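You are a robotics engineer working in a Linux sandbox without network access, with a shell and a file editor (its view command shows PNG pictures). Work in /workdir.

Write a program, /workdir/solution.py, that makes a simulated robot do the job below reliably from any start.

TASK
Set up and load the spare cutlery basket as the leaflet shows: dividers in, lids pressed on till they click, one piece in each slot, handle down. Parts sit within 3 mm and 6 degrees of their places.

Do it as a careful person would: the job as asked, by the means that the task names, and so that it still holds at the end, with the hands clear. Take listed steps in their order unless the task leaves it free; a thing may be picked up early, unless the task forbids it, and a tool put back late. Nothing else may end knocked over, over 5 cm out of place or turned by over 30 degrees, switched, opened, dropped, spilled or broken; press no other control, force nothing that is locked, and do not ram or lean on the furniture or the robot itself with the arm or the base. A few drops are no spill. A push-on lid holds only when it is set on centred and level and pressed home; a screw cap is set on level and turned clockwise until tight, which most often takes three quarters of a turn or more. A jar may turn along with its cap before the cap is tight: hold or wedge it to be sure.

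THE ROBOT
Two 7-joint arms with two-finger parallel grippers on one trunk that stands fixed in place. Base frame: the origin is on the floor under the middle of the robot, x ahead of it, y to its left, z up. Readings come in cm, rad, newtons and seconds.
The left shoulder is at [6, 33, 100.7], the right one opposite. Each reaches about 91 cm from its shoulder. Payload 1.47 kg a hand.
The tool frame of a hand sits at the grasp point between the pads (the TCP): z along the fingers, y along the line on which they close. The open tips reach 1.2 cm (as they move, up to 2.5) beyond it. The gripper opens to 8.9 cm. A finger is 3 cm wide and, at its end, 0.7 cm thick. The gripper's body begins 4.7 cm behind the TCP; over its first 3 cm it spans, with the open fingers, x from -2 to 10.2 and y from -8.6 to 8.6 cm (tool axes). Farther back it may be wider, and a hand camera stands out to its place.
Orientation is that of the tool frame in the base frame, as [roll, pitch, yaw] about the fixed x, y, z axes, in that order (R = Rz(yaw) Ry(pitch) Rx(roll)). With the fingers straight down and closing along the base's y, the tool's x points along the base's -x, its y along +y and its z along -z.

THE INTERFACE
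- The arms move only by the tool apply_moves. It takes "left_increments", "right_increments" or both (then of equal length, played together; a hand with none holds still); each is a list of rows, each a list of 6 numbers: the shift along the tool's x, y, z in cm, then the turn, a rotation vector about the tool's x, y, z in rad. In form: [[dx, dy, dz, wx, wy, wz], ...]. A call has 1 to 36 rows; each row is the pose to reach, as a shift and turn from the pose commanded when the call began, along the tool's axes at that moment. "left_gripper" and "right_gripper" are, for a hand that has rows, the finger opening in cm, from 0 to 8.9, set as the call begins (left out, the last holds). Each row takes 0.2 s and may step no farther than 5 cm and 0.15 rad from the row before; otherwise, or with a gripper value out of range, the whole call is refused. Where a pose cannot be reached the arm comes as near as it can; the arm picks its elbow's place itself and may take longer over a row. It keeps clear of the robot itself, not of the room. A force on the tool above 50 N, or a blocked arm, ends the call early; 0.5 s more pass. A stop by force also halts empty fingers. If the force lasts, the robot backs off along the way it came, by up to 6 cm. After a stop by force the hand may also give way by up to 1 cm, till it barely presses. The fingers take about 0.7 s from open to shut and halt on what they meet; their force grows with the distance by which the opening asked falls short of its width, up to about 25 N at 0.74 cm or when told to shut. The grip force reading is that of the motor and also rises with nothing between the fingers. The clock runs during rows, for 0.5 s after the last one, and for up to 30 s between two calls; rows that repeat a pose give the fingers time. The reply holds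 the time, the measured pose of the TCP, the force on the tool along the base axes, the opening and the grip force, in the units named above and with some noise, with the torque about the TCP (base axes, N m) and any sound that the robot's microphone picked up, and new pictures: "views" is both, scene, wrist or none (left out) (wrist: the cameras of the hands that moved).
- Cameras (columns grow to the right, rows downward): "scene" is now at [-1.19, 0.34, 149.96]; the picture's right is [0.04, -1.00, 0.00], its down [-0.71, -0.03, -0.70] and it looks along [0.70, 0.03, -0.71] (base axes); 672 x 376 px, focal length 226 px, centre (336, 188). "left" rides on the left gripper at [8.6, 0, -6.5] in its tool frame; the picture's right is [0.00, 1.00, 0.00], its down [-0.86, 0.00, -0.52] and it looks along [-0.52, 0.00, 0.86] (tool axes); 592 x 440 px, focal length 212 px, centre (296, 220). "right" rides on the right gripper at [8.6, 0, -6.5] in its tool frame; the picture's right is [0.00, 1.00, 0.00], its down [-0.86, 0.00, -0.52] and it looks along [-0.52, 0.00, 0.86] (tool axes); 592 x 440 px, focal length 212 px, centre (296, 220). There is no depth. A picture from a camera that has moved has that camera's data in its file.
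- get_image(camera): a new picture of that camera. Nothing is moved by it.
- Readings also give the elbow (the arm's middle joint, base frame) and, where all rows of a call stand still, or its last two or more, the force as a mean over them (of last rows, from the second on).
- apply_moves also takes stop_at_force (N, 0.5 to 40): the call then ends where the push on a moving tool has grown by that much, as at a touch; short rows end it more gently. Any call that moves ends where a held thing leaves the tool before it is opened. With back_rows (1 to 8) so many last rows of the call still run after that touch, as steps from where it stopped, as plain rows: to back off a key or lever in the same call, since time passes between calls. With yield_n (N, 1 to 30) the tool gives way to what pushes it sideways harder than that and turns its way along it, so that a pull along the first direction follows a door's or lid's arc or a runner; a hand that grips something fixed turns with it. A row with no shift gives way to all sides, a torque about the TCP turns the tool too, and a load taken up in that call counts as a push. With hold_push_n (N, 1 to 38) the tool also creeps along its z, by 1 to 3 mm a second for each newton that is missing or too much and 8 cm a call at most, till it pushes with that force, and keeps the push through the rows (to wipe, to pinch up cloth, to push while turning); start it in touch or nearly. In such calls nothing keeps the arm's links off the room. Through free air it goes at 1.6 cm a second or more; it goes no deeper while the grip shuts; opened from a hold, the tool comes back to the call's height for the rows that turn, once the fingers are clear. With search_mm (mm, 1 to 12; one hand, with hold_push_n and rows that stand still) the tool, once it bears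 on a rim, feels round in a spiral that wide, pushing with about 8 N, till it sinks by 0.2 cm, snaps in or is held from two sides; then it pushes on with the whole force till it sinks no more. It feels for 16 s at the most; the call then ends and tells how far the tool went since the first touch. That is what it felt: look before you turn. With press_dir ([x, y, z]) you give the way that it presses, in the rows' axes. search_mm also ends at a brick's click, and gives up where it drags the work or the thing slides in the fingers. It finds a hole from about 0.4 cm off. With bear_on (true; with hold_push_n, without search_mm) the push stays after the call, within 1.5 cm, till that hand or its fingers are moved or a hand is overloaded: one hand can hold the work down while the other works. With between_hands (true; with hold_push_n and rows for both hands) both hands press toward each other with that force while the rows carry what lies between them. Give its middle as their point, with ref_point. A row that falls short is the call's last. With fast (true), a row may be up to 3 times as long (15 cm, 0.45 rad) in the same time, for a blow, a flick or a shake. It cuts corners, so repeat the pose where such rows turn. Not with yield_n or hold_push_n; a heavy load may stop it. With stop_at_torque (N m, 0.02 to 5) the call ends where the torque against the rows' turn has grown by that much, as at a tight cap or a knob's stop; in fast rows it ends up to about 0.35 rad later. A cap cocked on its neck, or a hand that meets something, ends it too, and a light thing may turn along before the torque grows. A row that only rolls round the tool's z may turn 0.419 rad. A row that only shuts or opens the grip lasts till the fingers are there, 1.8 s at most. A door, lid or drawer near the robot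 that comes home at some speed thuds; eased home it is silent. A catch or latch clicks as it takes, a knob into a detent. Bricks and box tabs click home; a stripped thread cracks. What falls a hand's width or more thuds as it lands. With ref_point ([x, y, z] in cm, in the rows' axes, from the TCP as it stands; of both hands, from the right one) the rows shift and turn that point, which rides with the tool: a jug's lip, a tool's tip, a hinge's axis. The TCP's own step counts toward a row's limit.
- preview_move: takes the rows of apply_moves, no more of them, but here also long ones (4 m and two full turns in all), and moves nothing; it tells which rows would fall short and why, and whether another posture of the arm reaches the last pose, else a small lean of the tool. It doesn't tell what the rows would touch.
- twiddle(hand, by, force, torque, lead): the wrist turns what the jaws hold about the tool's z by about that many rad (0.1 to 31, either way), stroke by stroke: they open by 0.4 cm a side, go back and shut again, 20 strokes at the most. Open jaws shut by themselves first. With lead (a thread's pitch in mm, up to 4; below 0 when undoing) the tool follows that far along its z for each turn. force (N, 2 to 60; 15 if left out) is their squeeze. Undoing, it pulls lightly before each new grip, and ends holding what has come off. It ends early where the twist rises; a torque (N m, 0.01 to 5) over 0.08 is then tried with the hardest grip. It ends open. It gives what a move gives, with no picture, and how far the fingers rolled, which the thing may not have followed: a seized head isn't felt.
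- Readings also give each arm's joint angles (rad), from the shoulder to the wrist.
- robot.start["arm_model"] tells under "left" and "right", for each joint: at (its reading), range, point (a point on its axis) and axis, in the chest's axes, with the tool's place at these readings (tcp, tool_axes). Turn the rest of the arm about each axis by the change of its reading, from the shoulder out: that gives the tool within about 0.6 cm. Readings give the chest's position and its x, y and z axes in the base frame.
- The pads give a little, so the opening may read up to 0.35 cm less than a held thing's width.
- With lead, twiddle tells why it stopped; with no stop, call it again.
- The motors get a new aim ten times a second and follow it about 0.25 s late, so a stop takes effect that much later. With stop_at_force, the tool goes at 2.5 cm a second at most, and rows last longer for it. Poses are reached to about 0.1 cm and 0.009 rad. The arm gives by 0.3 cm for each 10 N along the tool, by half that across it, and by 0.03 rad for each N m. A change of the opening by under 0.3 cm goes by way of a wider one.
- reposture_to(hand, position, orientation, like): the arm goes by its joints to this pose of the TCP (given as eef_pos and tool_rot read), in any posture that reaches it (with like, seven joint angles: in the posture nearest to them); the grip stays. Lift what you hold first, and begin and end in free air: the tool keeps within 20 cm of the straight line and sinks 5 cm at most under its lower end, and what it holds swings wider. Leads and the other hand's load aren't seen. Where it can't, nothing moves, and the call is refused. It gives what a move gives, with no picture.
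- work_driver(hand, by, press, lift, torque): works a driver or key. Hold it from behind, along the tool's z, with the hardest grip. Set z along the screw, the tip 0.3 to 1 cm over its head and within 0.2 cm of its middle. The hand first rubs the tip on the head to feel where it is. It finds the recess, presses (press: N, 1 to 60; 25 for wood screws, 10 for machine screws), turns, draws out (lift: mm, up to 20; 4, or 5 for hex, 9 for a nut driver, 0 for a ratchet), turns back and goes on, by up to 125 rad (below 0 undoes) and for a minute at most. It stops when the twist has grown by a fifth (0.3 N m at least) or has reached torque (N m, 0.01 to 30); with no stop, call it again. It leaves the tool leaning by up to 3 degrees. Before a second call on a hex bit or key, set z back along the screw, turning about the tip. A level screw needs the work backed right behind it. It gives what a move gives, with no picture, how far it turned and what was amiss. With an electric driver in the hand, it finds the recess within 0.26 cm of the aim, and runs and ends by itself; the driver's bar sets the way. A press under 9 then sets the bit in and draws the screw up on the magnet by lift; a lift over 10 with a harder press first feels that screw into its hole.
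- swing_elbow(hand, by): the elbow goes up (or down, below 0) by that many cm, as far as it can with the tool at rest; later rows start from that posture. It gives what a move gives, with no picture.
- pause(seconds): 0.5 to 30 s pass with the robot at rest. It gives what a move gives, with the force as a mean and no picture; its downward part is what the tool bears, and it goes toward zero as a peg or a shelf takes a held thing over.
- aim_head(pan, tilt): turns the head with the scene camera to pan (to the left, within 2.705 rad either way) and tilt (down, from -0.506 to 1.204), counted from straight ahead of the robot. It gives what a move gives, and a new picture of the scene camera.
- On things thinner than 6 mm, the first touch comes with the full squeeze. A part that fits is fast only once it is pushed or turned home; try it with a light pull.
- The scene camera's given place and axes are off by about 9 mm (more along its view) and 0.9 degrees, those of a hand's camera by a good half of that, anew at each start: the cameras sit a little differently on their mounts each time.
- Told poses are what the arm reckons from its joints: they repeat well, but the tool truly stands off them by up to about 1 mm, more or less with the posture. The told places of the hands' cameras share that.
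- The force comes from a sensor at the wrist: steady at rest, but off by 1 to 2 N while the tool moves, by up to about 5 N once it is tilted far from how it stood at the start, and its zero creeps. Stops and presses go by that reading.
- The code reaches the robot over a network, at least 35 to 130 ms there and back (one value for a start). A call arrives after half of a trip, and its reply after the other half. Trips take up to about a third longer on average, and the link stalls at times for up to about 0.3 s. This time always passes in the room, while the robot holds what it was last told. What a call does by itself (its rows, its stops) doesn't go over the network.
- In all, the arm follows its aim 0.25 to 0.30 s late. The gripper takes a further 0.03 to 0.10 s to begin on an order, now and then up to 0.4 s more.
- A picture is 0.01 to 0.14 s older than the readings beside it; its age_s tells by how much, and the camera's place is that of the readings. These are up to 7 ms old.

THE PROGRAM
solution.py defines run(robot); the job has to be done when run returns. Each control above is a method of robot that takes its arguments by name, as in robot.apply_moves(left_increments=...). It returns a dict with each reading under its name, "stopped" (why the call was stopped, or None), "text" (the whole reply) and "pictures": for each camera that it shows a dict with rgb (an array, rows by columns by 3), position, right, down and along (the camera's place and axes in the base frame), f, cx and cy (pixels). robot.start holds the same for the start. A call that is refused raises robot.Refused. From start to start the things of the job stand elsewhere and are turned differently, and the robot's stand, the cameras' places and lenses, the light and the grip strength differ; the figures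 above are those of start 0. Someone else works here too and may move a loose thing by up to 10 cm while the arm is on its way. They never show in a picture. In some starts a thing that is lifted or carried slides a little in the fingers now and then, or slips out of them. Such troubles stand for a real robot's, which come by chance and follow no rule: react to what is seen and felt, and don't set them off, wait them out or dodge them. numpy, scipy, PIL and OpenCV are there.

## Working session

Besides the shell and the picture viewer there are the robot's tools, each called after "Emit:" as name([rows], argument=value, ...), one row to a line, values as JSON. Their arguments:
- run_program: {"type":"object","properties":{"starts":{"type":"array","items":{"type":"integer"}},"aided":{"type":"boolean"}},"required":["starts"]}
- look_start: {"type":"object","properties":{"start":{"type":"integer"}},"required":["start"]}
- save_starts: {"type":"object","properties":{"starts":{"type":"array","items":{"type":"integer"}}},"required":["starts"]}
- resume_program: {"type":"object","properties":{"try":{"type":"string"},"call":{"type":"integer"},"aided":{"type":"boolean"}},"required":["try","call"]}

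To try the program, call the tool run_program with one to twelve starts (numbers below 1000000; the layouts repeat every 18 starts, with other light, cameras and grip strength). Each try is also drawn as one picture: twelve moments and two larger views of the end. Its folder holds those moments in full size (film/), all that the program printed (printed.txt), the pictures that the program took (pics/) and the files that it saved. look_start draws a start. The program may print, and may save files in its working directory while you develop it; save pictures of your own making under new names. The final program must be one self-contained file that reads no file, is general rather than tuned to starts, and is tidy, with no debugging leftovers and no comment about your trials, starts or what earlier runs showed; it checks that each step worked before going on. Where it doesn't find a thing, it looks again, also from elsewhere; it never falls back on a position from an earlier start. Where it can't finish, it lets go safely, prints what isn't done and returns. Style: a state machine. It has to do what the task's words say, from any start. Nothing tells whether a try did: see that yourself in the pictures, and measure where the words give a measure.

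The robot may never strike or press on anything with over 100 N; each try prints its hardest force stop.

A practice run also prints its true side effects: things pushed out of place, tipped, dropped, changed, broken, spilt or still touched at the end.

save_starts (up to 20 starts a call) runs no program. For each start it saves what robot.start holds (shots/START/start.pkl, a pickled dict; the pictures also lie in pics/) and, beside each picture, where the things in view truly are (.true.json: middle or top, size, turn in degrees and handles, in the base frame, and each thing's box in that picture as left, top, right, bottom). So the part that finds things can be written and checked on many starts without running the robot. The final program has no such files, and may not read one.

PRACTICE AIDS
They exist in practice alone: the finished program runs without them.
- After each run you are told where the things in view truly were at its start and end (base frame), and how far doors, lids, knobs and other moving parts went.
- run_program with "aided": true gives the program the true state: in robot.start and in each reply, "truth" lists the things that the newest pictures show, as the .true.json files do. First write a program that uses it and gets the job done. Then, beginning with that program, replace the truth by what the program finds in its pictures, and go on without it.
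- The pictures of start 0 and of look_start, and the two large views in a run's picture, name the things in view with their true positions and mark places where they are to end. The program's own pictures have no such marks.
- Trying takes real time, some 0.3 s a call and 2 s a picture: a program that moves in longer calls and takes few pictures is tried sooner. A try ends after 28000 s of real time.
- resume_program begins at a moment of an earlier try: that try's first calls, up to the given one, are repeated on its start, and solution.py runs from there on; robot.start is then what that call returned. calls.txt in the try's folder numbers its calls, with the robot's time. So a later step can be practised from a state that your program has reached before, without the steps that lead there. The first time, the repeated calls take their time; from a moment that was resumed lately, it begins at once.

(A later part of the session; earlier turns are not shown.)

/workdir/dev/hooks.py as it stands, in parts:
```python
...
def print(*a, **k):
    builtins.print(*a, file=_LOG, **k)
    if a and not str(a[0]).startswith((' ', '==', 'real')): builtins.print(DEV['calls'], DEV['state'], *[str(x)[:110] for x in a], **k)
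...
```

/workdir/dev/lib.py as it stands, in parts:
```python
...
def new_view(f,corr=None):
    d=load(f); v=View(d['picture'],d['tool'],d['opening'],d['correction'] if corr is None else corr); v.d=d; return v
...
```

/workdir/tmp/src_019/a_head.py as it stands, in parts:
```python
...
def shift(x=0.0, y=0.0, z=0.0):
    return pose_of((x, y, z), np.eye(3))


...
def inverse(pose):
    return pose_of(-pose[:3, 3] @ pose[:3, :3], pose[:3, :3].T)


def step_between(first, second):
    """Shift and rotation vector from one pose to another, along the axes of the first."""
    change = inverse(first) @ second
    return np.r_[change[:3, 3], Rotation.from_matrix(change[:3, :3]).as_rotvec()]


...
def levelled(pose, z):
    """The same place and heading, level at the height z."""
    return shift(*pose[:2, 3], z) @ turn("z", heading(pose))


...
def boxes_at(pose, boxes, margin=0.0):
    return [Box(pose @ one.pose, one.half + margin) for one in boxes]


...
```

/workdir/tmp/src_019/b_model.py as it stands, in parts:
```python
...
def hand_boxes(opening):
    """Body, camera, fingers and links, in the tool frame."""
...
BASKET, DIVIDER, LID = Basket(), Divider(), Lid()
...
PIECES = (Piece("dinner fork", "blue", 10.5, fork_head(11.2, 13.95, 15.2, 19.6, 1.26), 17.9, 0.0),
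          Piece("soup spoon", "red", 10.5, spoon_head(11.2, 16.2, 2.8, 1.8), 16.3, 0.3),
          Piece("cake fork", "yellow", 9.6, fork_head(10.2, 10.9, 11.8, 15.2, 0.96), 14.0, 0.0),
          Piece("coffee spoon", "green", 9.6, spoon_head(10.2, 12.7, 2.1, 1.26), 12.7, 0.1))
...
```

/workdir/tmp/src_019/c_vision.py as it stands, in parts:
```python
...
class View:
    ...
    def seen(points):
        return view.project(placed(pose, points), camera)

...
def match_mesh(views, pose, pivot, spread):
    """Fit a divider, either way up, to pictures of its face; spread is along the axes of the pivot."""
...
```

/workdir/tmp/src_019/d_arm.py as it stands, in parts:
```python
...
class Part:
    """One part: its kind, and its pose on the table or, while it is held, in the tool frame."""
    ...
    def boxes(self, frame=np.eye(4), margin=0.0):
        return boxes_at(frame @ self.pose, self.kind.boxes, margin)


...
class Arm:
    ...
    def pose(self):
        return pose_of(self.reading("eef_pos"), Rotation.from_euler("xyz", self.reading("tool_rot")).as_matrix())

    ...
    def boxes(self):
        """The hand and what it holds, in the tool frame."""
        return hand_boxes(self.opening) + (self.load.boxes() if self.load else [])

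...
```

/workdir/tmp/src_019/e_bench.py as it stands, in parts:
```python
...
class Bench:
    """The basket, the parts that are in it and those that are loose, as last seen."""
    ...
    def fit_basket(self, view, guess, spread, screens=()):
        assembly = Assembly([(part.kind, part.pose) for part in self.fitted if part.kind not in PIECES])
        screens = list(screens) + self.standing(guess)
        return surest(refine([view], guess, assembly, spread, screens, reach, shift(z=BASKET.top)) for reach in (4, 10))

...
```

```bash
cd /workdir; cat dev/hooks.py dev/lib.py dev/ed.py dev/tl.py dev/sum.py; ls dev tmp runs | head -150
```

```text
# ================================================================ development hooks
import copyreg, glob, pickle, time, traceback, os
_LOG = open('log.txt', 'w', buffering=1)
import builtins
def print(*a, **k):
    builtins.print(*a, file=_LOG, **k)
    if a and not str(a[0]).startswith((' ', '==', 'real')): builtins.print(DEV['calls'], DEV['state'], *[str(x)[:110] for x in a], **k)
np.set_printoptions(suppress=True, linewidth=220, precision=2)
DEV = dict(calls=0, state='', shots=0, truth=[], job=None)
_KINDS = {'basket': BASKET, 'divider': DIVIDER, 'lid': LID, **{p.name: p for p in PIECES}}
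def _show(p): return np.round(np.r_[p[:3, 3], Rotation.from_matrix(p[:3, :3]).as_euler('xyz', degrees=True)], 2)
def _pack(o):
    if isinstance(o, (Basket, Divider, Lid, Piece)): return ('K', o.name)
    if isinstance(o, Part): return ('P', o.kind.name, o.pose)
    if isinstance(o, Step): return ('S', o.label)
    if isinstance(o, Box): return ('B', o.pose, o.half)
    if isinstance(o, Arm): return ('A', o.side)
    if isinstance(o, Grip): return ('G', tuple(o))
    if isinstance(o, View): return ('V', None)
    if isinstance(o, Plan): return ('N', [_pack(x) for x in o])
    if isinstance(o, Trouble): return ('T', type(o).__name__, str(o))
    if isinstance(o, (list, tuple)): return ('L', [_pack(x) for x in o])
    return ('V', o)
def _unpack(o, job):
    t = o[0]
    if t == 'K': return _KINDS[o[1]]
    if t == 'P':
        for p in job.bench.loose:
            if p.kind.name == o[1] and np.array_equal(p.pose, o[2]): return p
        return Part(_KINDS[o[1]], o[2])
    if t == 'S': return next(s for s in STEPS if s.label == o[1])
    if t == 'G': return Grip(*o[1])
    if t == 'B': return Box(o[1], o[2])
    if t == 'A': return job.arms[o[1] == 'right']
    if t == 'N': return Plan(*[_unpack(x, job) for x in o[1]])
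    if t == 'T': return globals()[o[1]](o[2])
    if t == 'L': return [_unpack(x, job) for x in o[1]]
    return o[1]
def _save(job, state):
    link = job.arms[0].link
    d = dict(state=state, calls=DEV['calls'], time=link.readings['time'], model=link.readings['arm_model'],
             pose=link.readings['left_eef_pos'], readings={k: v for k, v in link.readings.items() if k not in ('pictures', 'truth')},
             job={k: _pack(v) for k, v in vars(job).items() if k not in ('arms', 'bench')},
             bench={k: _pack(v) for k, v in vars(job.bench).items()},
             arms=[{k: _pack(v) for k, v in vars(a).items() if k not in ('link', 'linkage')} for a in job.arms])
    pickle.dump(d, open(f"state_{DEV['calls']:04d}_{state}.pkl", 'wb'))
_call = Link.call
def _logged_call(self, control, **a):
    DEV['calls'] += 1
    r = _call(self, control, **a)
    if 'truth' in r and control == 'get_image': DEV['truth'] = r['truth']
    if control != 'get_image':
        h = a.get('hand') or ('left' if 'left_increments' in a else 'right')
        extra = [l for l in r['text'].split('\n') if not l.startswith(('left_', 'right_', 'chest', 'head', 'time', 'right joints', 'left joints', 'stops so far'))]
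        print(f"  {DEV['calls']} t{r['time']:.0f}", h[0], control[:3], len(a.get(h + '_increments', [])) or '', r[h + '_eef_pos'], 'F', r[h + '_wrist_force'],
              'w', r[h + '_gripper_width'], 'q', np.round(r[h + '_joint angles'], 1).tolist(), *[e[:260] for e in extra])
    return r
Link.call = _logged_call
_look = Arm.look
def _logged_look(self):
    picture = self.link.call("get_image", camera=self.side)["pictures"][self.side]
    job = DEV['job']
    name = f"v{DEV['calls']:04d}_{DEV['state']}_{self.side[0]}.pkl"
    other = job.other(self)
    pickle.dump(dict(picture={k: (np.asarray(v, np.uint8) if k == 'rgb' else v) for k, v in picture.items()}, tool=self.pose, opening=self.opening, correction=self.correction, truth=DEV['truth'],
                     basket=job.bench.basket, load=_pack(self.load), other=(other.pose, other.opening, _pack(other.load)), fitted=_pack(job.bench.fitted),
                     known=[tuple(b) for b in job.bench.obstacles()], home=job.bench.home, label=job.todo[0].label if job.todo else ''), open(name, 'wb'))
    print('  look', name)
    if job.todo and DEV['state'] not in ('search', 'calibrate', 'find_basket'):
        kind = job.todo[0].kind.name
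        for t in DEV['truth']:
            if kind in t['name'] and np.linalg.norm(np.array(t['centre'])[:2] - self.pose[:2, 3]) < (13 if DEV['state'] != 'survey' else 30):
                print('     T', t['name'], t['centre'], t['yaw'], t['tilt'], t['foot_top_z'])
        for arm in job.arms:
            if arm.load:
                k = arm.load.kind; mid = placed(arm.pose @ arm.load.pose, (k.length / 2, 0, 0) if k in PIECES else (0, 0, 3.65 if k is DIVIDER else 1.1))
                near = [t for t in DEV['truth'] if k.name in t['name'] and np.linalg.norm(t['centre'] - mid) < 3]
                for t in near: print('     HELD', k.name, 'truth - model', np.array(t['centre']) - mid, 'truth', t['yaw'], t['tilt'], 'model', _show(arm.pose @ arm.load.pose)[3:])
    return View(picture, self.pose, self.opening, self.correction)
Arm.look = _logged_look
_refine = refine
def refine(views, pose, kind, spread, screens=(), reach=8.0, pivot=np.eye(4)):
    fit = _refine(views, pose, kind, spread, screens, reach, pivot)
    if DEV['state'] != 'search':
        d = step_between(pose @ pivot, fit.pose @ pivot)
        mid = placed(fit.pose, ((kind.length / 2 if kind in PIECES else 0), 0, 0))
        print('     fit', getattr(kind, 'name', type(kind).__name__), 'share %.2f' % fit.share, 'moved', d[:3], np.degrees(d[3:]), 'at', mid, _show(fit.pose)[3:])
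    return fit
_match = match_piece
def match_piece(views, pose, piece, pivot, *a, **k):
    out = _match(views, pose, piece, pivot, *a, **k); d = step_between(pose @ pivot, out @ pivot)
    print('     match moved', d[:3], np.degrees(d[3:])); return out
_twist = twist_of
def twist_of(*a):
    t = _twist(*a); print('     twist %.1f' % t); return t
_calibrate = calibrate
def calibrate(views, basket):
    c, fit = _calibrate(views, basket)
    print('     calibration', _show(c), 'basket', _show(fit.pose), 'share %.2f' % fit.share, len(views))
    return c, fit
_mesh = match_mesh
def match_mesh(views, pose, pivot, spread):
    fit = _mesh(views, pose, pivot, spread); d = step_between(pivot, fit.pose @ inverse(pose) @ pivot); mid = placed(fit.pose, (0, 0, 3.65))
    near = [t for t in DEV['truth'] if 'divider' in t['name'] and np.linalg.norm(t['centre'] - mid) < 3]
    print('     mesh share %.2f' % fit.share, 'moved', d[:3], np.degrees(d[3:]), 'mid', mid, _show(fit.pose)[3:], *[('truth - fit', t['centre'] - mid, t['tilt']) for t in near]); return fit
_drag = plan_drag
def plan_drag(*a):
    r = _drag(*a); print('     drag', r[0].side, _show(r[1]), r[2][:3, 3]); return r
_spots = stray_spots
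def stray_spots(*a):
    s = _spots(*a); print('     spots', *s); return s
def _drop(job, name, out):
    """A made-up slip, to practise the recovery."""
    rng = np.random.default_rng(DEV['seed']); label, where = DROP(rng)
    arm = job.arm
    if DEV.get('dropped') or job.step.label != label or name != where or not arm.load: return
    DEV['dropped'] = True
    mode = rng.random()
    if mode < 0.45: off = (rng.uniform(-1, 1), rng.choice((-1, 1)) * rng.uniform(0.5, 1.5), rng.uniform(-2, 1)); rot = (rng.uniform(-4, 4), 0, rng.uniform(-3, 3))
    else: off = (rng.uniform(-2, 5), rng.uniform(-9, 9), rng.uniform(3, 7)); rot = (rng.uniform(-15, 15), rng.uniform(-10, 10), rng.uniform(-30, 30))
    p = arm.pose; goal = pose_of(p[:3, 3] + off, Rotation.from_euler('xyz', rot, degrees=True).as_matrix() @ p[:3, :3])
    print('     DROP', np.array(off), np.array(rot))
    if off[2] > 2: arm.move((raised(p, off[2]), 3))
    arm.move((goal, 3)); arm.open(arm.opening + 2.5)
    raise Trouble('made-up slip')
def _wrap(name):
    method = getattr(Job, name)
    def wrapped(self):
        DEV['state'] = name; _save(self, name)
        print(f"== {name} {self.todo[0].label if self.todo else ''} (call {DEV['calls']}, cpu {time.process_time():.0f}, real {time.time() - DEV['t0']:.0f})")
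        if STOP and STOP(self, name): return State.DONE
        out = method(self)
        if name in ('search', 'survey'):
            for p in self.bench.loose:
                if name == 'search' or p.kind is self.step.kind: print('     loose', p.kind.name, _show(p.pose), middle_of(p))
        if DROP and name in ('pick', 'hand_over'): _drop(self, name, out)
        if name == 'choose' and out is State.PICK:
            print('     plan', self.plan.arm.side, _show(self.plan.part.pose), 'cost %.2f' % self.plan.cost, self.plan[3:6])
        return out
    setattr(Job, name, wrapped)
for _s in State:
    if _s is not State.DONE: _wrap(_s.name.lower())
def run(robot):
    DEV['t0'] = time.time(); DEV['seed'] = int(np.asarray(robot.start['pictures']['scene']['rgb'], np.int64).sum()) if 'arm_model' in robot.start else 0
    state = State.FIND_BASKET
    if 'arm_model' not in robot.start:
        for f in sorted(glob.glob('/workdir/runs/*/state_*.pkl'), reverse=True):
            d = pickle.load(open(f, 'rb'))
            if abs(d['time'] - robot.start['time']) < 0.25 and np.allclose(d['pose'], robot.start['left_eef_pos'], atol=0.06) and d['state'] != 'recover': break
        else: raise SystemExit('no state')
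        print('resuming', f)
        robot.start['arm_model'] = d['model']; DEV['calls'] = d['calls']
        job = Job(robot)
        for k, v in d['bench'].items(): setattr(job.bench, k, _unpack(v, job))
        for k, v in d['job'].items(): setattr(job, k, _unpack(v, job))
        for a, s in zip(job.arms, d['arms']):
            for k, v in s.items(): setattr(a, k, _unpack(v, job))
        state = State[d['state'].upper()]; DEV['dropped'] = True
        for a in job.arms: a.linkage.wall_y = placed(job.bench.home, WALL.pose[:3, 3] + WALL.half)[1]
    else:
        job = Job(robot)
    DEV['job'] = job
    job.run(state)
    print('real', time.time() - DEV['t0'], 'cpu', time.process_time())
import sys,glob,pickle,os,json,time
sys.path.insert(0,'/workdir/dev')
for f in sorted(glob.glob('/workdir/src/*.py')): exec(compile(open(f).read(),f,'exec'))
from PIL import Image, ImageDraw
np.set_printoptions(suppress=True,linewidth=200,precision=3)
def stack(ims,out,c=1):
    w=max(i.width for i in ims);h=max(i.height for i in ims)
    W=Image.new('RGB',(w*c,h*((len(ims)+c-1)//c)))
    for k,i in enumerate(ims): W.paste(i,((k%c)*w,(k//c)*h))
    W.save(out)
def load(f): return pickle.load(open(glob.glob(f)[0],'rb'))
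def tool_of(r,h): return pose_of(r[h+'_eef_pos'],Rotation.from_euler('xyz',r[h+'_tool_rot']).as_matrix())
def old_view(f,corr=np.eye(4)):
    d=load(f); h=d['cam']; return View(d,pose_of(*d[h+'_pose']),d[h+'_w'],corr)
def new_view(f,corr=None):
    d=load(f); v=View(d['picture'],d['tool'],d['opening'],d['correction'] if corr is None else corr); v.d=d; return v
def show(p): return np.round(np.r_[p[:3,3],Rotation.from_matrix(p[:3,:3]).as_euler('xyz',degrees=True)],2)
def draw(view,items,scale=1,crop=None,label='',screens=()):
    im=Image.fromarray(view.rgb.astype(np.uint8)).resize((592*scale,440*scale),Image.BICUBIC); dr=ImageDraw.Draw(im)
    for pose,shape in items:
        e=shape.edges(placed(inverse(pose),view.camera[:3,3])); uv=(view.project(placed(pose,e.points))+.5)*scale
        for u,v in uv: dr.rectangle([u-.5,v-.5,u+.5,v+.5],fill=(255,0,255))
        P,px,n,_=match_edges(view,view.camera,pose,shape,screens,1.3)
        for u,v in (px+.5)*scale: dr.rectangle([u-.5,v-.5,u+.5,v+.5],fill=(0,255,0))
    if crop: im=im.crop(tuple(int(c*scale) for c in crop))
    ImageDraw.Draw(im).text((3,3),label,fill=(255,255,0)); return im
def linkages(i=6):
    s=load(f'/workdir/shots/{i}/start.pkl'); ch=pose_of(s['chest position'],np.transpose(s['chest axes']))
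    return {h:Linkage(s['arm_model'][h],ch) for h in ('left','right')}
def sub(path, old, new, count=1):
    s=open(path).read()
    assert s.count(old)>=1, (path, old)
    assert count!=1 or s.count(old)==1, (path, old, s.count(old))
    open(path,'w').write(s.replace(old,new))
def between(path, start, end, new):
    s=open(path).read()
    i=s.index(start); j=s.index(end,i) if end else len(s)
    open(path,'w').write(s[:i]+new+s[j:])
A,B,C,D,E,F,H=['/workdir/'+x for x in ('src/a_head.py','src/b_model.py','src/c_vision.py','src/d_arm.py','src/e_bench.py','src/f_job.py','dev/hooks.py')]
"""Short timeline of a run: tl.py 018_start48 [from to]"""
import sys,re
L=open(f'/workdir/runs/{sys.argv[1]}/log.txt').read().split('\n'); a,b=(int(sys.argv[2]),int(sys.argv[3])) if len(sys.argv)>3 else (0,9999); c=0; st=''; seen=set()
for l in L:
    m=re.match(r'  (\d+) t',l) or re.search(r'\(call (\d+)',l)
    if m: c=int(m.group(1))
    if l.startswith('=='): st=l.split()[1]
    if not a<=c<=b: continue
    if l.startswith('=='):
        if st not in ('recover','find_basket','choose','inspect','search'): print(l.split(', cpu')[0]); seen=set()
    elif st in ('find_basket','inspect','calibrate','recover') and l.startswith(' '): pass
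    elif re.match(r'  \d+ t',l):
        if re.search('stopped|thud|left the|leant|short',l) or len(sys.argv)>4: print(re.sub(r' q \[[^]]*\]','',l)[:130].replace('the force on the tool changed by as much as was asked','touch'))
    elif l.startswith('     T'):
        k=l.replace('basket divider','')
        if k not in seen and not ('78.8] ' in l or '78.4] -90.0 0 ' in l): print(k); seen.add(k)
    elif 'Assembly' in l or l.startswith('  look') or (l.startswith('     loose') and ('divider' not in l or st=='search')): pass
    elif l: print(re.sub(r' +',' ',l)[:150] if 'fit' not in l else re.sub(r'moved.*at','at',re.sub(r' +',' ',l)))
"""Troubles and retries of some runs."""
import sys,re,glob
for d in sorted(glob.glob(f'/workdir/runs/{sys.argv[1]}*')):
    L=open(max(glob.glob(d+'/printed.txt')+glob.glob(d+'/**/log.txt',recursive=True),key=lambda f:len(open(f).read()))).read().split('\n'); print('#',d[14:]); state=''; looks=0; out=[]; t=0
    usual={'insert_divider':3,'set_lid':1,'insert_piece':3,'press_lid':2}
    for l in L+['== end']:
        m=re.match(r'  (\d+) t(\d+)',l)
        if m: t=m.group(2); c=m.group(1)
        if l.startswith('=='):
            n=state.split(' ')[0]
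            if looks>usual.get(n,99): print('   retries',looks-usual[n],state)
            state=l[3:]; looks=0
        elif l.startswith('  look'): looks+=1
        elif l and not l.startswith((' ','real')): print(f'   [{state.split(" (")[0]}; call {c} t{t}]',l[:200])
        elif 'thud' in l or 'left the tool' in l: print('   ',state.split(' (')[0],re.sub(r' q \[[^]]*\]','',l)[:220])
dev:
ba.py
base0.py
bench.py
build.py
ed.py
edge0.py
edge1.py
fake.py
fallen.py
hooks.py
kin.py
lib.py
meas.py
meshlib.py
mont.py
pm.py
restore.py
slips.py
spy.py
sum.py
t1.py
t10.py
t2.py
t3.py
t4.py
t5.py
t6.py
t7.py
t8.py
t9.py
tl.py
vm.py

runs:
002_start1
003_start2
004_start6
005_start6
006_start6
007_start6
008_start6
009_start0
009_start17
009_start6
009_start8
010_start0
010_start1
010_start6
010_start8
011_start0
011_start1
011_start6
011_start8
012_start0
012_start1
012_start12
012_start6
013_start1
013_start6
014_start0
014_start1
014_start17
014_start6
015_start20
015_start21
015_start22
015_start24
016_start25
016_start26
016_start27
016_start28
016_start29
016_start30
016_start31
016_start35
017_start36
017_start37
017_start38
017_start39
017_start40
017_start41
017_start42
017_start43
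017_start44
017_start45
017_start46
017_start47
018_start48
018_start49
018_start50
018_start51
018_start52
018_start53
018_start54
018_start55
018_start56
018_start57
018_start58
018_start59
019_start60
019_start61
019_start62
019_start63
019_start64
019_start65
019_start66
019_start67
019_start68
019_start69
019_start70
019_start71

tmp:
a.png
all.png
b.png
bloom.py
c1.py
c2.py
c3.py
cal.py
d2.py
d3.py
d4.py
d5.py
dbg.py
e1.py
e10.py
e2.py
e3.py
e4.py
e5.py
e6.py
e7.py
e8.py
e9.py
ev.py
f7.txt
fake0.txt
fb.py
g1.npy
g1.py
ho.py
hue.py
ins.py
insp.py
ly.py
m1.py
mp.py
```

```bash
cd /workdir; python3 dev/sum.py 019 | cut -c1-220
```

```text
# 019_start60
   retries 1 insert_piece dinner fork 3 (call 271, cpu 102, real 920)
   retries 1 insert_piece cake fork 1 (call 407, cpu 146, real 1378)
   [insert_piece coffee spoon 2; call 550 t1092] coffee spoon 2: the piece is not seen in its slot
   [insert_piece coffee spoon 3; call 594 t1178] coffee spoon 3: the piece is not seen in its slot
   [finish ; call 606 t1201] The basket is set up and loaded.
# 019_start61
   retries 1 set_lid lid 2 (call 128, cpu 63, real 511)
   retries 1 insert_piece dinner fork 2 (call 242, cpu 92, real 862)
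   [insert_piece coffee spoon 3; call 581 t1171] coffee spoon 3: the piece is not seen in its slot
   [finish ; call 590 t1188] The basket is set up and loaded.
# 019_start62
   [pick lid 4; call 172 t372] lid 4: the fingers did not get hold of the lid
   retries 1 insert_piece dinner fork 1 (call 229, cpu 95, real 844)
   retries 1 insert_piece dinner fork 2 (call 267, cpu 106, real 980)
   [finish ; call 682 t1408] The basket is set up and loaded.
# 019_start63
   [pick divider 1; call 32 t94] divider 1: the divider is not where it was
   retries 4 insert_divider divider 2 (call 97, cpu 89, real 499)
   retries 4 insert_divider divider 3 (call 134, cpu 103, real 618)
   retries 1 set_lid lid 1 (call 170, cpu 115, real 739)
   retries 1 insert_piece coffee spoon 2 (call 604, cpu 247, real 2078)
   [finish ; call 651 t1329] The basket is set up and loaded.
# 019_start64
    press_lid lid 3   164 t353 l app 4 [63.13, -15.37, 86.56] F [-0.9, 0.0, -0.2] w 2.6 stopped in row 3 (left hand): the held thing left the tool; the commanded pose is now the measured one
   [press_lid lid 3; call 164 t353] lid 3: the left arm was stopped: stopped in row 3 (left hand): the held thing left the tool; the commanded pose is now the measured one
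   [finish ; call 628 t1278] The basket is set up and loaded.
# 019_start65
   [pick lid 2; call 127 t278] lid 2: the fingers did not get hold of the lid
   [insert_piece soup spoon 3; call 399 t817] soup spoon 3: the soup spoon does not sit in the fingers as it should
   [pick soup spoon 3; call 409 t839] soup spoon 3: the soup spoon is not where it was
   [pick soup spoon 3; call 431 t883] soup spoon 3: the fingers did not get hold of the soup spoon
   [pick soup spoon 3; call 453 t934] soup spoon 3: the fingers did not get hold of the soup spoon
   [pick soup spoon 3; call 475 t982] soup spoon 3: the fingers did not get hold of the soup spoon
   [pick soup spoon 3; call 497 t1032] soup spoon 3: the fingers did not get hold of the soup spoon
   [pick soup spoon 3; call 518 t1076] soup spoon 3: the fingers did not get hold of the soup spoon
   [pick soup spoon 3; call 540 t1123] soup spoon 3: the fingers did not get hold of the soup spoon
   [finish soup spoon 3; call 540 t1123] Not done: soup spoon 3, cake fork 1, cake fork 2, cake fork 3, coffee spoon 1, coffee spoon 2, coffee spoon 3
# 019_start66
   retries 1 set_lid lid 1 (call 107, cpu 61, real 468)
   [finish ; call 569 t1149] The basket is set up and loaded.
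# 019_start67
   [pick divider 3; call 84 t200] divider 3: the part slipped out of the fingers
   [pick divider 3; call 115 t294] divider 3: the fingers met something above the divider
   [pick lid 1; call 188 t476] lid 1: the fingers did not get hold of the lid
   [finish ; call 680 t1444] The basket is set up and loaded.
# 019_start68
   retries 4 set_lid lid 1 (call 109, cpu 61, real 464)
   [finish ; call 591 t1206] The basket is set up and loaded.
# 019_start69
   [pick divider 2; call 64 t157] divider 2: the part slipped out of the fingers
   [pick coffee spoon 1; call 636 t1436] coffee spoon 1: the part slipped out of the fingers
   [finish ; call 775 t1736] The basket is set up and loaded.
# 019_start70
   [calibrate divider 1; call 12 t26] divider 1: the right camera's pictures of the basket do not agree
   retries 2 insert_divider divider 1 (call 49, cpu 50, real 288)
   [finish ; call 592 t1188] The basket is set up and loaded.
# 019_start71
   [finish ; call 638 t1345] The basket is set up and loaded.
```

```bash
cd /workdir; grep -h "mesh share" runs/019_start*/log.txt | sed 's/  */ /g' | cut -c1-230 | head -70
```

```text
 mesh share 0.44 moved [-0.03 -0. -0.23] [-0. -0.07 0. ] mid [59.04 -1.37 90.54] [ 0.31 0.17 -0.2 ] ('truth - fit', array([ 0.06, -0.03, -0.14]), 0)
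 mesh share 0.43 moved [ 0.01 0. -0.17] [ 0. 0.19 -0. ] mid [59.16 -7.29 90.54] [ 0.02 -0.09 0.18] ('truth - fit', array([ 0.04, -0.01, -0.14]), 0)
 mesh share 0.42 moved [ 0.04 0. -0.33] [-0. -0.51 0. ] mid [ 59.12 -13.23 90.64] [0.03 0.38 0.3 ] ('truth - fit', array([ 0.08, -0.07, -0.24]), 0)
 mesh share 0.51 moved [ 0.12 -0. 0.04] [-0. 0.02 0. ] mid [69.33 -1.29 90.37] [-0.2 -0.14 -0.17] ('truth - fit', array([-0.03, -0.01, 0.03]), 0)
 mesh share 0.52 moved [ 0.06 -0. 0.03] [ 0. 0.33 -0. ] mid [69.26 -7.29 90.32] [ 0.14 -0.22 -0.13] ('truth - fit', array([ 0.04, -0.01, -0.02]), 0)
 mesh share 0.58 moved [ 0.1 -0. 0.02] [-0. 0.36 -0. ] mid [ 69.36 -13.26 90.38] [ 0.09 -0.49 -0.09] ('truth - fit', array([-0.06, -0.04, 0.02]), 0)
 mesh share 0.47 moved [-0.14 0. -0.04] [ 0. 0.14 -0. ] mid [ 64.02 -11.49 90.37] [ 0.2 -0.04 0.05] ('truth - fit', array([ 0.08, -0.01, -0.07]), 0)
 mesh share 0.48 moved [-0.15 0. -0.13] [0. 0.14 0. ] mid [ 64.14 -17.29 90.46] [ 0.2 -0.15 0.05] ('truth - fit', array([ 0.16, -0.01, -0.06]), 0)
 mesh share 0.50 moved [-0.05 0. -0.05] [ 0. 0.42 -0. ] mid [ 64.24 -23.26 90.45] [ 0.09 -0.55 -0.26] ('truth - fit', array([ 0.06, -0.04, -0.05]), 0)
 mesh share 0.47 moved [-0.05 -0.08 0.41] [-4.35 2.13 -1.02] mid [57.77 -6. 78.5 ] [-2.35 -0.31 0.14] ('truth - fit', array([ 0.23, 0.3 , -0.1 ]), 0)
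 mesh share 0.56 moved [-0.1 0. 0.01] [-0. 0.2 0. ] mid [74.1 3.57 90.3 ] [-0.09 -0.38 0.38] ('truth - fit', array([ 0.1 , 0.13, -0. ]), 0)
 mesh share 0.41 moved [-0.34 -0. -0.24] [ 0. -0.68 -0. ] mid [73.71 -2.7 90.5 ] [ 0.03 0.9 -0.28] ('truth - fit', array([ 0.39, 0.1 , -0.1 ]), 1)
 mesh share 0.39 moved [-0.01 -0. 0.01] [0. 0.14 0. ] mid [74.19 -2.58 90.29] [-0.36 0.13 0.01] ('truth - fit', array([0.41, 0.08, 0.01]), 0)
 mesh share 0.40 moved [-0.01 -0. 0.11] [0. 0.72 0. ] mid [74.45 -2.59 90.23] [-0.09 -0.6 0.09] ('truth - fit', array([0.35, 0.09, 0.07]), 0)
 mesh share 0.46 moved [-0.38 -0. -0.11] [-0. -0.2 -0. ] mid [74.12 -8.62 90.37] [ 0.2 0.18 -0.06] ('truth - fit', array([ 0.48, 0.02, -0.07]), 0)
 mesh share 0.47 moved [-0.01 0. -0.02] [ 0. -0.15 0. ] mid [74.51 -8.57 90.37] [ 0.2 0.34 -0.06] ('truth - fit', array([ 0.39, 0.07, -0.07]), 0)
 mesh share 0.47 moved [-0.01 0. 0.01] [0. 0.3 0. ] mid [74.62 -8.56 90.31] [-0.31 -0.02 -0.08] ('truth - fit', array([ 0.48, 0.06, -0.01]), 0)
 mesh share 0.50 moved [ 0.03 0. -0.16] [-0. -0.14 -0. ] mid [63.91 -6.41 90.56] [0.02 0.13 0.01] ('truth - fit', array([ 0.29, 0.01, -0.16]), 0)
 mesh share 0.44 moved [ 0.01 0. -0.14] [-0. 0.35 -0. ] mid [ 64.08 -12.34 90.53] [ 0.2 -0.25 0.05] ('truth - fit', array([ 0.32, -0.06, -0.13]), 0)
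 mesh share 0.47 moved [-0.02 0. -0.2 ] [ 0. -0.29 -0. ] mid [ 63.9 -18.32 90.52] [0.09 0.4 0.02] ('truth - fit', array([ 0.3 , -0.08, -0.22]), 0)
 mesh share 0.48 moved [ 0.13 -0. 0.04] [0. 0.25 0. ] mid [64.37 -6.27 90.39] [ 0.2 -0.15 0.22] ('truth - fit', array([-0.07, -0.13, 0.01]), 0)
 mesh share 0.48 moved [0.19 0. 0.05] [-0. 1.1 -0. ] mid [ 64.38 -12.31 90.32] [ 0.09 -1. 0.02] ('truth - fit', array([-0.08, -0.09, -0.02]), 0)
 mesh share 0.51 moved [ 0.12 -0. -0.07] [ 0. 0.05 -0. ] mid [ 64.19 -18.27 90.41] [ 0.2 0.11 -0.12] ('truth - fit', array([ 0.01, -0.13, -0.11]), 0)
 mesh share 0.50 moved [-0.07 0. -0.13] [-0. 0.1 0. ] mid [63.92 3.73 90.47] [-0.03 -0.11 0.45] ('truth - fit', array([ 0.28, -0.03, -0.17]), 0)
 mesh share 0.49 moved [ 0.02 -0. -0.05] [-0. 0.56 -0. ] mid [64.25 -2.27 90.43] [ 0.09 -0.57 -0.15] ('truth - fit', array([-0.05, -0.03, -0.03]), 0)
 mesh share 0.54 moved [-0.09 -0. 0.03] [-0. 0.14 0. ] mid [64.29 -8.48 90.32] [-0.02 -0.27 0.57] ('truth - fit', array([ 0.01, -0.02, 0.08]), 0)
 mesh share 0.63 moved [0.21 0. 0.06] [ 0. -0.31 0. ] mid [59.21 3.76 90.36] [-0.2 0.41 0.06] ('truth - fit', array([-0.01, -0.06, 0.04]), 0)
 mesh share 0.45 moved [-0.05 -0. -0.03] [-0. 0.07 0. ] mid [59.09 -2.2 90.34] [0.2 0.04 0.17] ('truth - fit', array([ 0.11, -0. , 0.06]), 0)
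 mesh share 0.67 moved [-0.1 0.08 -0.11] [-177.7 0.28 -0.36] mid [42.78 -8. 75.83] [105.04 0.22 -0.18] ('truth - fit', array([ 0.02, -0. , 0.17]), 105)
 mesh share 0.58 moved [ 0.06 -0.01 -0.23] [ 1.36 -0.06 0.29] mid [42.84 -7.77 75.89] [106.4 -0.05 -0.31] ('truth - fit', array([-0.04, -0.23, 0.11]), 105)
 mesh share 0.62 moved [-0.05 -0.01 -0.04] [-176.75 -0.48 0.68] mid [42.75 -7.98 75.83] [105.52 0.21 -0.28] ('truth - fit', array([ 0.05, -0.02, 0.17]), 105)
 mesh share 0.60 moved [ 0.08 0.11 -0.21] [ 0.11 -0.11 -1.19] mid [42.83 -7.81 76. ] [105.63 1.39 -0.06] ('truth - fit', array([-0.03, -0.19, 0. ]), 105)
 mesh share 0.68 moved [0.26 0.16 0.16] [-1.98 -1.44 -1.4 ] mid [42.6 -0.63 91.72] [ 36.83 0.99 -22.89] ('truth - fit', array([ 0.1 , -0.07, 0.08]), 36)
 mesh share 0.54 moved [ 0.02 0. -0.08] [ 0. 0.04 -0. ] mid [59.04 -8.38 90.45] [ 0.09 -0.06 -0.49] ('truth - fit', array([ 0.16, -0.02, 0.05]), 0)
 mesh share 0.60 moved [-0.22 -0. -0.14] [ 0. -0.41 -0. ] mid [63.94 8.82 90.43] [ 0.09 0.51 -0.09] ('truth - fit', array([ 0.26, -0.02, -0.13]), 1)
 mesh share 0.51 moved [-0.26 0. -0.09] [-0. 0.83 -0. ] mid [64.22 2.86 90.36] [ 0.09 -0.73 -0.55] ('truth - fit', array([ 0.18, -0.06, -0.06]), 0)
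 mesh share 0.47 moved [0.13 0. 0.1 ] [ 0. 0.48 -0. ] mid [64.84 -2.99 90.28] [ 0.31 -0.27 -0.55] ('truth - fit', array([-0.14, -0.01, 0.02]), 0)
 mesh share 0.48 moved [-0.21 0. 0.05] [-0. 0.92 0. ] mid [78.91 -1.29 90.26] [-0.08 -0.94 -0.21] ('truth - fit', array([0.09, 0.09, 0.14]), 0)
 mesh share 0.70 moved [ 0.01 -1.08 -0.25] [-6.13 -1.09 10.99] mid [62.5 -1.77 76.34] [-89.74 -0.38 -0.12] ('truth - fit', array([-0. , 0.07, 0.06]), 90)
 mesh share 0.50 moved [-0.15 0. -0.05] [-0. 0.64 -0. ] mid [79.06 -7.48 90.32] [-0.18 -0.43 0.02] ('truth - fit', array([0.14, 0.08, 0.08]), 0)
 mesh share 0.72 moved [-0.08 -1.02 -0.2 ] [-8.03 -1.39 8.73] mid [62.51 -1.77 76.36] [-90.08 -0.76 -0.08] ('truth - fit', array([-0.01, 0.07, 0.04]), 90)
 mesh share 0.68 moved [-0. -0.25 0.03] [-1.89 -4.84 -1.04] mid [64.56 -2.95 76.34] [-89.93 -0.47 -0.37] ('truth - fit', array([0.04, 0.05, 0.06]), 90)
 mesh share 0.66 moved [0.12 0.03 0.13] [ 0.29 -0.11 -0.74] mid [64.44 -2.83 76.38] [ 90.22 1.22 179.52] ('truth - fit', array([ 0.16, -0.07, 0.02]), 90)
 mesh share 0.70 moved [ 0.2 0.12 -0.1 ] [ 0.01 -0.6 -0.28] mid [ 62.83 -13.49 91.78] [55. -0.34 25.47] ('truth - fit', array([-0.03, -0.11, 0.02]), 55)
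 mesh share 0.53 moved [-0.26 -0. -0.2 ] [-0. 0.14 -0. ] mid [ 79.09 -13.55 90.43] [ 0.38 -0.45 0.32] ('truth - fit', array([0.11, 0.05, 0.07]), 0)
 mesh share 0.47 moved [-0.14 0. -0.2 ] [-0. 0.1 -0. ] mid [63.95 -1.53 90.47] [-0.03 0.06 -0.24] ('truth - fit', array([ 0.25, 0.13, -0.17]), 0)
 mesh share 0.47 moved [0. 0. 0.] [0. 0.47 0. ] mid [64.17 -1.44 90.4 ] [ 0.03 -0.18 -0.11] ('truth - fit', array([ 0.23, 0.04, -0.1 ]), 0)
 mesh share 0.48 moved [-0.03 0. -0.12] [ 0. 0.18 -0. ] mid [64.33 -7.36 90.46] [-0.02 -0.19 -0.81] ('truth - fit', array([ 0.07, 0.16, -0.06]), 0)
 mesh share 0.51 moved [-0.04 -0. -0.14] [ 0. -0.23 -0. ] mid [ 64.36 -13.04 90.48] [ 0.09 0.45 -0.49] ('truth - fit', array([ 0.14, 0.14, -0.08]), 0)
 mesh share 0.61 moved [ 0.03 0. -0.11] [-0. 0.32 -0. ] mid [79.17 8.58 90.48] [-0.02 -0.34 -0.01] ('truth - fit', array([ 0.13, 0.02, -0.08]), 0)
 mesh share 0.52 moved [-0.11 -0. -0.18] [ 0. -0.3 -0. ] mid [79.13 2.52 90.48] [ 0.28 0.28 -0.02] ('truth - fit', array([ 0.17, -0.02, -0.08]), 0)
 mesh share 0.54 moved [-0.03 0. -0.1 ] [-0. 0.28 -0. ] mid [79.38 -3.49 90.42] [ 0.03 -0.36 -0.5 ] ('truth - fit', array([ 0.12, -0.01, -0.12]), 0)
```

```bash
cd /workdir; export OMP_NUM_THREADS=1; cat > tmp/w1.py <<'EOF'
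import sys; sys.path.insert(0,'dev')
from lib import *
KINDS={'basket':BASKET,'divider':DIVIDER,'lid':LID,**{p.name:p for p in PIECES}}
def unp(o):
    if o[0]=='P': return Part(KINDS[o[1]],o[2])
    if o[0]=='L': return [unp(x) for x in o[1]]
    return o[1]
for d in sorted(glob.glob('runs/019_start*')):
    fs=sorted(glob.glob(d+'/v*_insert_divider_*.pkl')); seen=set()
    for f,g in zip(fs,fs[1:]):
        w=new_view(f)
        load_=unp(w.d['other'][2])
        if load_ is None or w.d['label'] in seen: continue
        seen.add(w.d['label'])
        h=new_view(g); b=Bench(); b.basket=w.d['basket']; b.fitted=unp(w.d['fitted']); tool=w.d['other'][0]
        scr=boxes_at(tool,hand_boxes(0.4),0.15)+load_.boxes(tool,0.15)
        fw=b.fit_basket(w,b.basket,(0.5,0.5,0.15,0.3,0.3,2),scr)
        fh=b.fit_basket(h,b.basket,(0.5,0.5,0.15,0.3,0.3,2),unp(h.d['load']).boxes(h.tool,0.15))
        lw,lh=[levelled(x.pose@shift(z=BASKET.top),x.pose[2,3]) for x in (fw,fh)]
        out=[]
        for cam in (w.camera, lh@inverse(lw)@w.camera):
            w.camera=cam
            fit=match_mesh([w],tool@load_.pose,tool@shift(z=1.5),(1,0,1,0,7,0))
            s=step_between(tool@load_.pose,fit.pose); out.append('%.2f x%5.2f z%5.2f tilt%5.1f'%(fit.share,s[0]*np.sign((tool@load_.pose)[0,0]),s[2],np.degrees(s[4])))
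        print(d[-2:],w.d['label'],f[-5],'shares %.2f %.2f'%(fw.share,fh.share),'basket diff',(lw-lh)[:3,3].round(2),'|',*out,sep='  ')
EOF
python3 tmp/w1.py
```

```text
60  divider 1  l  shares 0.98 0.98  basket diff  [ 0.03 -0.14 -0.07]  |  0.44 x-0.10 z 0.21 tilt  0.1  0.46 x 0.03 z 0.11 tilt -0.4
60  divider 2  l  shares 0.91 0.95  basket diff  [ 0.03 -0.11 -0.06]  |  0.43 x-0.02 z 0.17 tilt -0.2  0.45 x 0.08 z 0.11 tilt -0.5
60  divider 3  l  shares 0.88 0.90  basket diff  [ 0.06 -0.12 -0.07]  |  0.42 x-0.10 z 0.33 tilt  0.5  0.46 x-0.04 z 0.30 tilt  0.2
61  divider 1  l  shares 0.91 0.97  basket diff  [ 0.02 -0.02 -0.11]  |  0.51 x 0.13 z-0.00 tilt -0.0  0.52 x 0.12 z 0.08 tilt -0.0
61  divider 2  l  shares 0.79 0.96  basket diff  [-0.   -0.02 -0.11]  |  0.52 x 0.10 z-0.01 tilt -0.3  0.52 x 0.13 z 0.09 tilt -0.4
61  divider 3  l  shares 0.81 0.96  basket diff  [ 0.02  0.08 -0.21]  |  0.58 x 0.14 z 0.00 tilt -0.4  0.57 x 0.08 z 0.26 tilt -0.3
62  divider 1  l  shares 0.90 0.99  basket diff  [-0.11 -0.17 -0.08]  |  0.47 x-0.13 z-0.00 tilt -0.1  0.51 x 0.13 z-0.06 tilt -0.3
62  divider 2  l  shares 0.89 0.90  basket diff  [-0.11 -0.14 -0.09]  |  0.48 x-0.17 z 0.09 tilt -0.1  0.50 x 0.06 z 0.06 tilt -0.2
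62  divider 3  l  shares 0.84 0.92  basket diff  [-0.07 -0.09 -0.19]  |  0.50 x-0.01 z 0.04 tilt -0.4  0.53 x 0.13 z 0.16 tilt -0.5
63  divider 1  r  shares 0.97 0.99  basket diff  [ 0.07  0.13 -0.16]  |  0.56 x-0.07 z-0.03 tilt -0.2  0.61 x-0.02 z 0.05 tilt -0.2
63  divider 2  l  shares 0.87 0.94  basket diff  [-0.37 -0.09 -0.15]  |  0.41 x-0.46 z 0.14 tilt  0.7  0.44 x-0.01 z 0.24 tilt  0.3
63  divider 3  l  shares 0.88 0.86  basket diff  [-0.35 -0.04 -0.18]  |  0.46 x-0.41 z 0.00 tilt  0.2  0.49 x-0.00 z 0.16 tilt  0.3
64  divider 1  l  shares 0.88 1.00  basket diff  [ 0.02 -0.08 -0.24]  |  0.50 x-0.03 z 0.16 tilt  0.1  0.51 x 0.02 z 0.34 tilt  0.0
64  divider 2  l  shares 0.87 0.94  basket diff  [ 0.03 -0.09 -0.2 ]  |  0.44 x 0.01 z 0.15 tilt -0.3  0.44 x 0.08 z 0.25 tilt -0.6
64  divider 3  l  shares 0.83 0.90  basket diff  [ 0.02 -0.05 -0.18]  |  0.47 x-0.10 z 0.19 tilt  0.3  0.49 x-0.04 z 0.33 tilt -0.1
65  divider 1  l  shares 0.98 0.99  basket diff  [ 0.13 -0.06 -0.04]  |  0.48 x 0.17 z-0.00 tilt -0.3  0.48 x 0.10 z-0.01 tilt -0.5
65  divider 2  l  shares 0.90 0.99  basket diff  [ 0.17 -0.02 -0.04]  |  0.48 x 0.31 z 0.00 tilt -1.1  0.49 x 0.16 z 0.03 tilt -1.1
65  divider 3  l  shares 0.91 0.93  basket diff  [ 0.15 -0.02 -0.14]  |  0.51 x 0.10 z 0.10 tilt -0.0  0.51 x-0.01 z 0.23 tilt -0.2
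66  divider 1  r  shares 0.99 0.99  basket diff  [-0.1   0.04 -0.04]  |  0.50 x-0.09 z 0.11 tilt -0.1  0.52 x 0.07 z 0.13 tilt -0.3
66  divider 2  l  shares 0.90 0.91  basket diff  [-0.13  0.15  0.07]  |  0.49 x 0.06 z 0.05 tilt -0.6  0.47 x 0.07 z 0.05 tilt  0.2
66  divider 3  l  shares 0.90 0.89  basket diff  [-0.1   0.22 -0.06]  |  0.54 x-0.06 z-0.05 tilt -0.1  0.52 x-0.11 z 0.16 tilt  0.5
67  divider 1  r  shares 0.99 0.98  basket diff  [-0.04 -0.15 -0.1 ]  |  0.63 x 0.18 z-0.01 tilt  0.3  0.59 x 0.09 z 0.20 tilt  0.4
67  divider 2  l  shares 0.81 0.97  basket diff  [-0.08  0.11 -0.12]  |  0.45 x-0.05 z 0.02 tilt -0.1  0.44 x-0.06 z 0.24 tilt  0.0
67  divider 3  l  shares 0.87 0.91  basket diff  [-0.12  0.2  -0.16]  |  0.54 x-0.00 z 0.08 tilt -0.0  0.50 x-0.04 z 0.39 tilt  0.1
68  divider 1  r  shares 0.94 0.92  basket diff  [-0.29 -0.02 -0.09]  |  0.60 x-0.29 z 0.08 tilt  0.4  0.59 x-0.01 z 0.18 tilt  0.4
68  divider 2  r  shares 0.96 0.92  basket diff  [-0.25 -0.02 -0.03]  |  0.51 x-0.19 z 0.02 tilt -0.8  0.51 x-0.05 z 0.09 tilt  0.0
68  divider 3  l  shares 0.78 0.92  basket diff  [ 0.15  0.11 -0.18]  |  0.47 x 0.20 z-0.06 tilt -0.5  0.45 x-0.03 z 0.21 tilt -0.3
69  divider 1  l  shares 0.95 0.95  basket diff  [-0.25  0.16 -0.1 ]  |  0.48 x-0.06 z-0.12 tilt -0.9  0.47 x 0.05 z 0.09 tilt -1.2
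69  divider 2  l  shares 0.92 0.91  basket diff  [-0.2   0.21 -0.1 ]  |  0.50 x-0.09 z-0.01 tilt -0.6  0.48 x-0.04 z 0.22 tilt -0.1
69  divider 3  l  shares 0.87 0.86  basket diff  [-0.2   0.27 -0.06]  |  0.53 x-0.31 z 0.06 tilt -0.1  0.50 x-0.26 z 0.27 tilt  0.3
70  divider 1  l  shares 0.89 0.98  basket diff  [-0.1  -0.2  -0.14]  |  0.47 x-0.18 z 0.15 tilt -0.1  0.51 x 0.18 z 0.07 tilt -1.0
70  divider 2  l  shares 0.83 0.93  basket diff  [-0.09 -0.14 -0.16]  |  0.48 x-0.05 z 0.11 tilt -0.2  0.49 x 0.15 z 0.16 tilt -0.5
70  divider 3  l  shares 0.82 0.94  basket diff  [-0.06 -0.1  -0.19]  |  0.51 x-0.09 z 0.13 tilt  0.2  0.54 x 0.07 z 0.25 tilt -0.0
71  divider 1  r  shares 0.98 0.99  basket diff  [-0.16  0.11 -0.07]  |  0.61 x 0.01 z 0.12 tilt -0.3  0.65 x 0.25 z 0.12 tilt -0.3
71  divider 2  r  shares 0.97 0.91  basket diff  [-0.18  0.18 -0.06]  |  0.52 x-0.21 z 0.10 tilt  0.3  0.57 x 0.10 z 0.03 tilt  0.3
71  divider 3  l  shares 0.88 0.89  basket diff  [-0.05 -0.04 -0.07]  |  0.54 x-0.05 z 0.08 tilt -0.3  0.56 x 0.06 z 0.11 tilt -0.4
```

```bash
cd /workdir; ls runs/019_start63 | grep -v '^v0\|^state_' ; python3 dev/tl.py 019_start63 590 630 v | cut -c1-200
```

```text
calls.txt
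film
film.png
log.txt
pics
printed.txt
solution.py
  590 t1211 r app 9 [66.18, -36.55, 78.29] F [-0.1, 0.0, 0.7] w 2.8
  591 t1212 r app 1 [66.23, -36.59, 78.33] F [1.1, 0.1, 2.2] w 1.4
  592 t1214 r app 5 [66.18, -36.7, 84.1] F [0.1, 0.2, -0.3] w 1.4
== hand_over coffee spoon 2 (call 592
  593 t1220 r app 9 [56.11, -36.76, 100.04] F [0.4, 0.0, 0.0] w 1.4
  594 t1223 r rep  [53.04, 5.02, 93.79] F [0.3, -0.1, -0.5] w 1.4
  595 t1225 r app 6 [58.0, 5.13, 83.74] F [0.1, 0.0, -0.5] w 1.4
  596 t1226 l app 1 [34.9, 44.3, 105.34] F [0.1, 0.0, -0.2] w 3.68
  597 t1229 l rep  [58.0, 19.89, 86.35] F [-0.1, 0.2, -0.4] w 3.68
     T coffee spoon [58.1, 9.8, 81.6] 0.0 91 [81.0, 82.2]
 HELD coffee spoon truth - model [ 0.03 -0.04 -0.21] truth 0.0 91 model [-0.18 0.21 89.97]
 HELD coffee spoon truth - model [ 0.03 -0.04 -0.21] truth 0.0 91 model [-0.18 0.21 89.97]
 match moved [-0.15 -0. -0.2 ] [-0. -1. 0.]
 fit coffee spoon share 0.74 at [58.18 9.69 81.54] [-0.17 -0.85 89.96]
 fit Head share 0.84 at [57.97 2.38 81.42] [-0.16 -1.64 90. ]
  600 t1231 l app 3 [57.93, 18.27, 84.97] F [-0.1, 0.4, 0.2] w 3.68
  601 t1234 l app 9 [57.99, 15.8, 82.49] F [0.2, 0.6, 0.2] w 3.68
  602 t1235 l app 1 [58.03, 15.77, 82.5] F [0.5, 1.6, 0.4] w 2.44
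  603 t1236 r app 1 [58.07, 5.15, 83.73] F [0.2, -0.4, 0.2] w 2.8
  604 t1238 r app 4 [57.96, 4.65, 90.63] F [0.5, 0.3, -0.6] w 2.8
== insert_piece coffee spoon 2 (call 604
  605 t1240 r rep  [34.85, -44.24, 105.29] F [0.2, -0.3, -0.6] w 2.8
  606 t1243 l app 4 [57.94, 15.75, 92.54] F [0.2, 0.7, -0.7] w 2.44
  607 t1246 l rep  [60.41, -14.04, 104.86] F [-0.1, 0.2, -0.5] w 2.44
  608 t1247 l app 4 [60.45, -14.01, 99.83] F [-0.1, 0.5, -0.2] w 2.44
     T coffee spoon [62.8, -12.8, 94.3] -87.0 15 [86.9, 101.8]
 HELD coffee spoon truth - model [0.25 0.14 0.05] truth -87.0 15 model [ 145.48 -72.81 -143.42]
 match moved [0. 0. 0.] [ 0. 1. -0.]
 fit coffee spoon share 0.98 at [ 62.5 -13.08 94.22] [ 143.57 -73.39 -141.42]
 twist 1.3
  610 t1250 l app 7 [70.9, -13.57, 98.16] F [-0.4, 0.2, -0.4] w 2.44
     T coffee spoon [78.2, -11.6, 82.6] -88.0 0 [75.2, 90.0]
     T coffee spoon [73.3, -12.4, 92.7] -87.0 16 [85.3, 100.2]
 HELD coffee spoon truth - model [0.28 0.26 0.13] truth -87.0 16 model [ 144.92 -72.91 -143.39]
 match moved [0. 0. 0.] [0. 0. 0.]
 fit coffee spoon share 0.88 at [ 73.05 -12.68 92.57] [ 144.95 -72.6 -143.42]
 twist -7.0
 fit lid share 0.86 at [ 74.55 -11.76 82.7 ] [-0. 0. 0.46]
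  612 t1251 l app 3 [70.98, -13.73, 98.15] F [0.2, 0.0, -0.5] w 2.44
     T coffee spoon [73.4, -12.4, 92.7] -81.0 16 [85.3, 100.1]
 HELD coffee spoon truth - model [0.3 0.35 0.14] truth -81.0 16 model [ 144.25 -72.88 -142.35]
 match moved [0. 0. 0.] [0. 0. 0.]
 fit coffee spoon share 0.93 at [ 73.08 -12.74 92.57] [ 143.49 -73.08 -141.56]
 twist -1.8
 fit lid share 0.85 at [ 74.57 -11.78 82.7 ] [-0. 0. 0.42]
  614 t1255 l app 21 [70.96, -13.74, 96.12] F [0.0, 0.0, 0.2] w 2.44 stopped in row 14 (left hand): the force on the tool changed 
  615 t1259 l app 13 [73.83, -11.69, 95.28] F [-0.3, -1.9, 0.3] w 2.44
  616 t1262 l app 15 [73.88, -11.68, 88.82] F [0.1, -2.7, 1.3] w 2.44
  617 t1263 l app 1 [73.89, -11.54, 88.72] F [-0.2, 0.2, 0.2] w 3.48
  618 t1265 l app 5 [69.66, -12.0, 94.93] F [0.1, 0.0, -0.4] w 3.48
     T coffee spoon [78.2, -11.6, 82.6] -89.0 0 [75.2, 90.0]
     T coffee spoon [74.9, -11.6, 82.6] -84.0 2 [75.2, 90.1]
 plan right [ 63.47 -40.85 76.21 0. 0. -0.05] cost 4.17 (0, np.int64(1), np.False_)
== pick coffee spoon 3 (call 619
  620 t1270 l rep  [58.07, 6.74, 98.42] F [-0.1, -0.2, -0.3] w 3.48
  621 t1272 l rep  [46.55, 25.43, 101.81] F [0.1, 0.6, -0.4] w 3.48
  622 t1273 l rep  [34.94, 44.16, 105.32] F [0.0, 0.2, -0.3] w 3.48
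  623 t1276 r rep  [66.59, -40.86, 87.0] F [-0.2, -0.3, 0.3] w 2.8
     T coffee spoon [70.9, -40.9, 76.2] -90.0 90 [75.7, 76.7]
 fit coffee spoon share 0.80 at [ 65.66 -40.98 76.09] [ 0.07 -0.28 -179.93]
 fit coffee spoon share 0.79 at [ 70.77 -40.97 75.93] [-0.07 -0.29 0.02]
 match moved [0. 0. 0.2] [ 0. -0. 0.]
 fit coffee spoon share 0.82 at [ 70.91 -40.97 76.28] [-0. -0. 0.1]
  625 t1277 r app 3 [66.66, -40.97, 81.16] F [-0.1, -0.1, -0.3] w 2.8
  626 t1280 r app 9 [66.57, -40.95, 78.15] F [0.2, -0.2, 0.1] w 2.8
  627 t1281 r app 1 [66.56, -40.95, 78.15] F [0.2, -0.2, 0.1] w 1.4
  628 t1282 r app 5 [66.62, -40.94, 84.12] F [0.4, -0.1, 0.2] w 1.4
== hand_over coffee spoon 3 (call 628
  629 t1288 r app 9 [56.53, -40.97, 100.12] F [0.0, -0.5, 0.4] w 1.4
  630 t1290 r rep  [53.05, 5.62, 93.68] F [0.5, -0.3, -0.2] w 1.4
```

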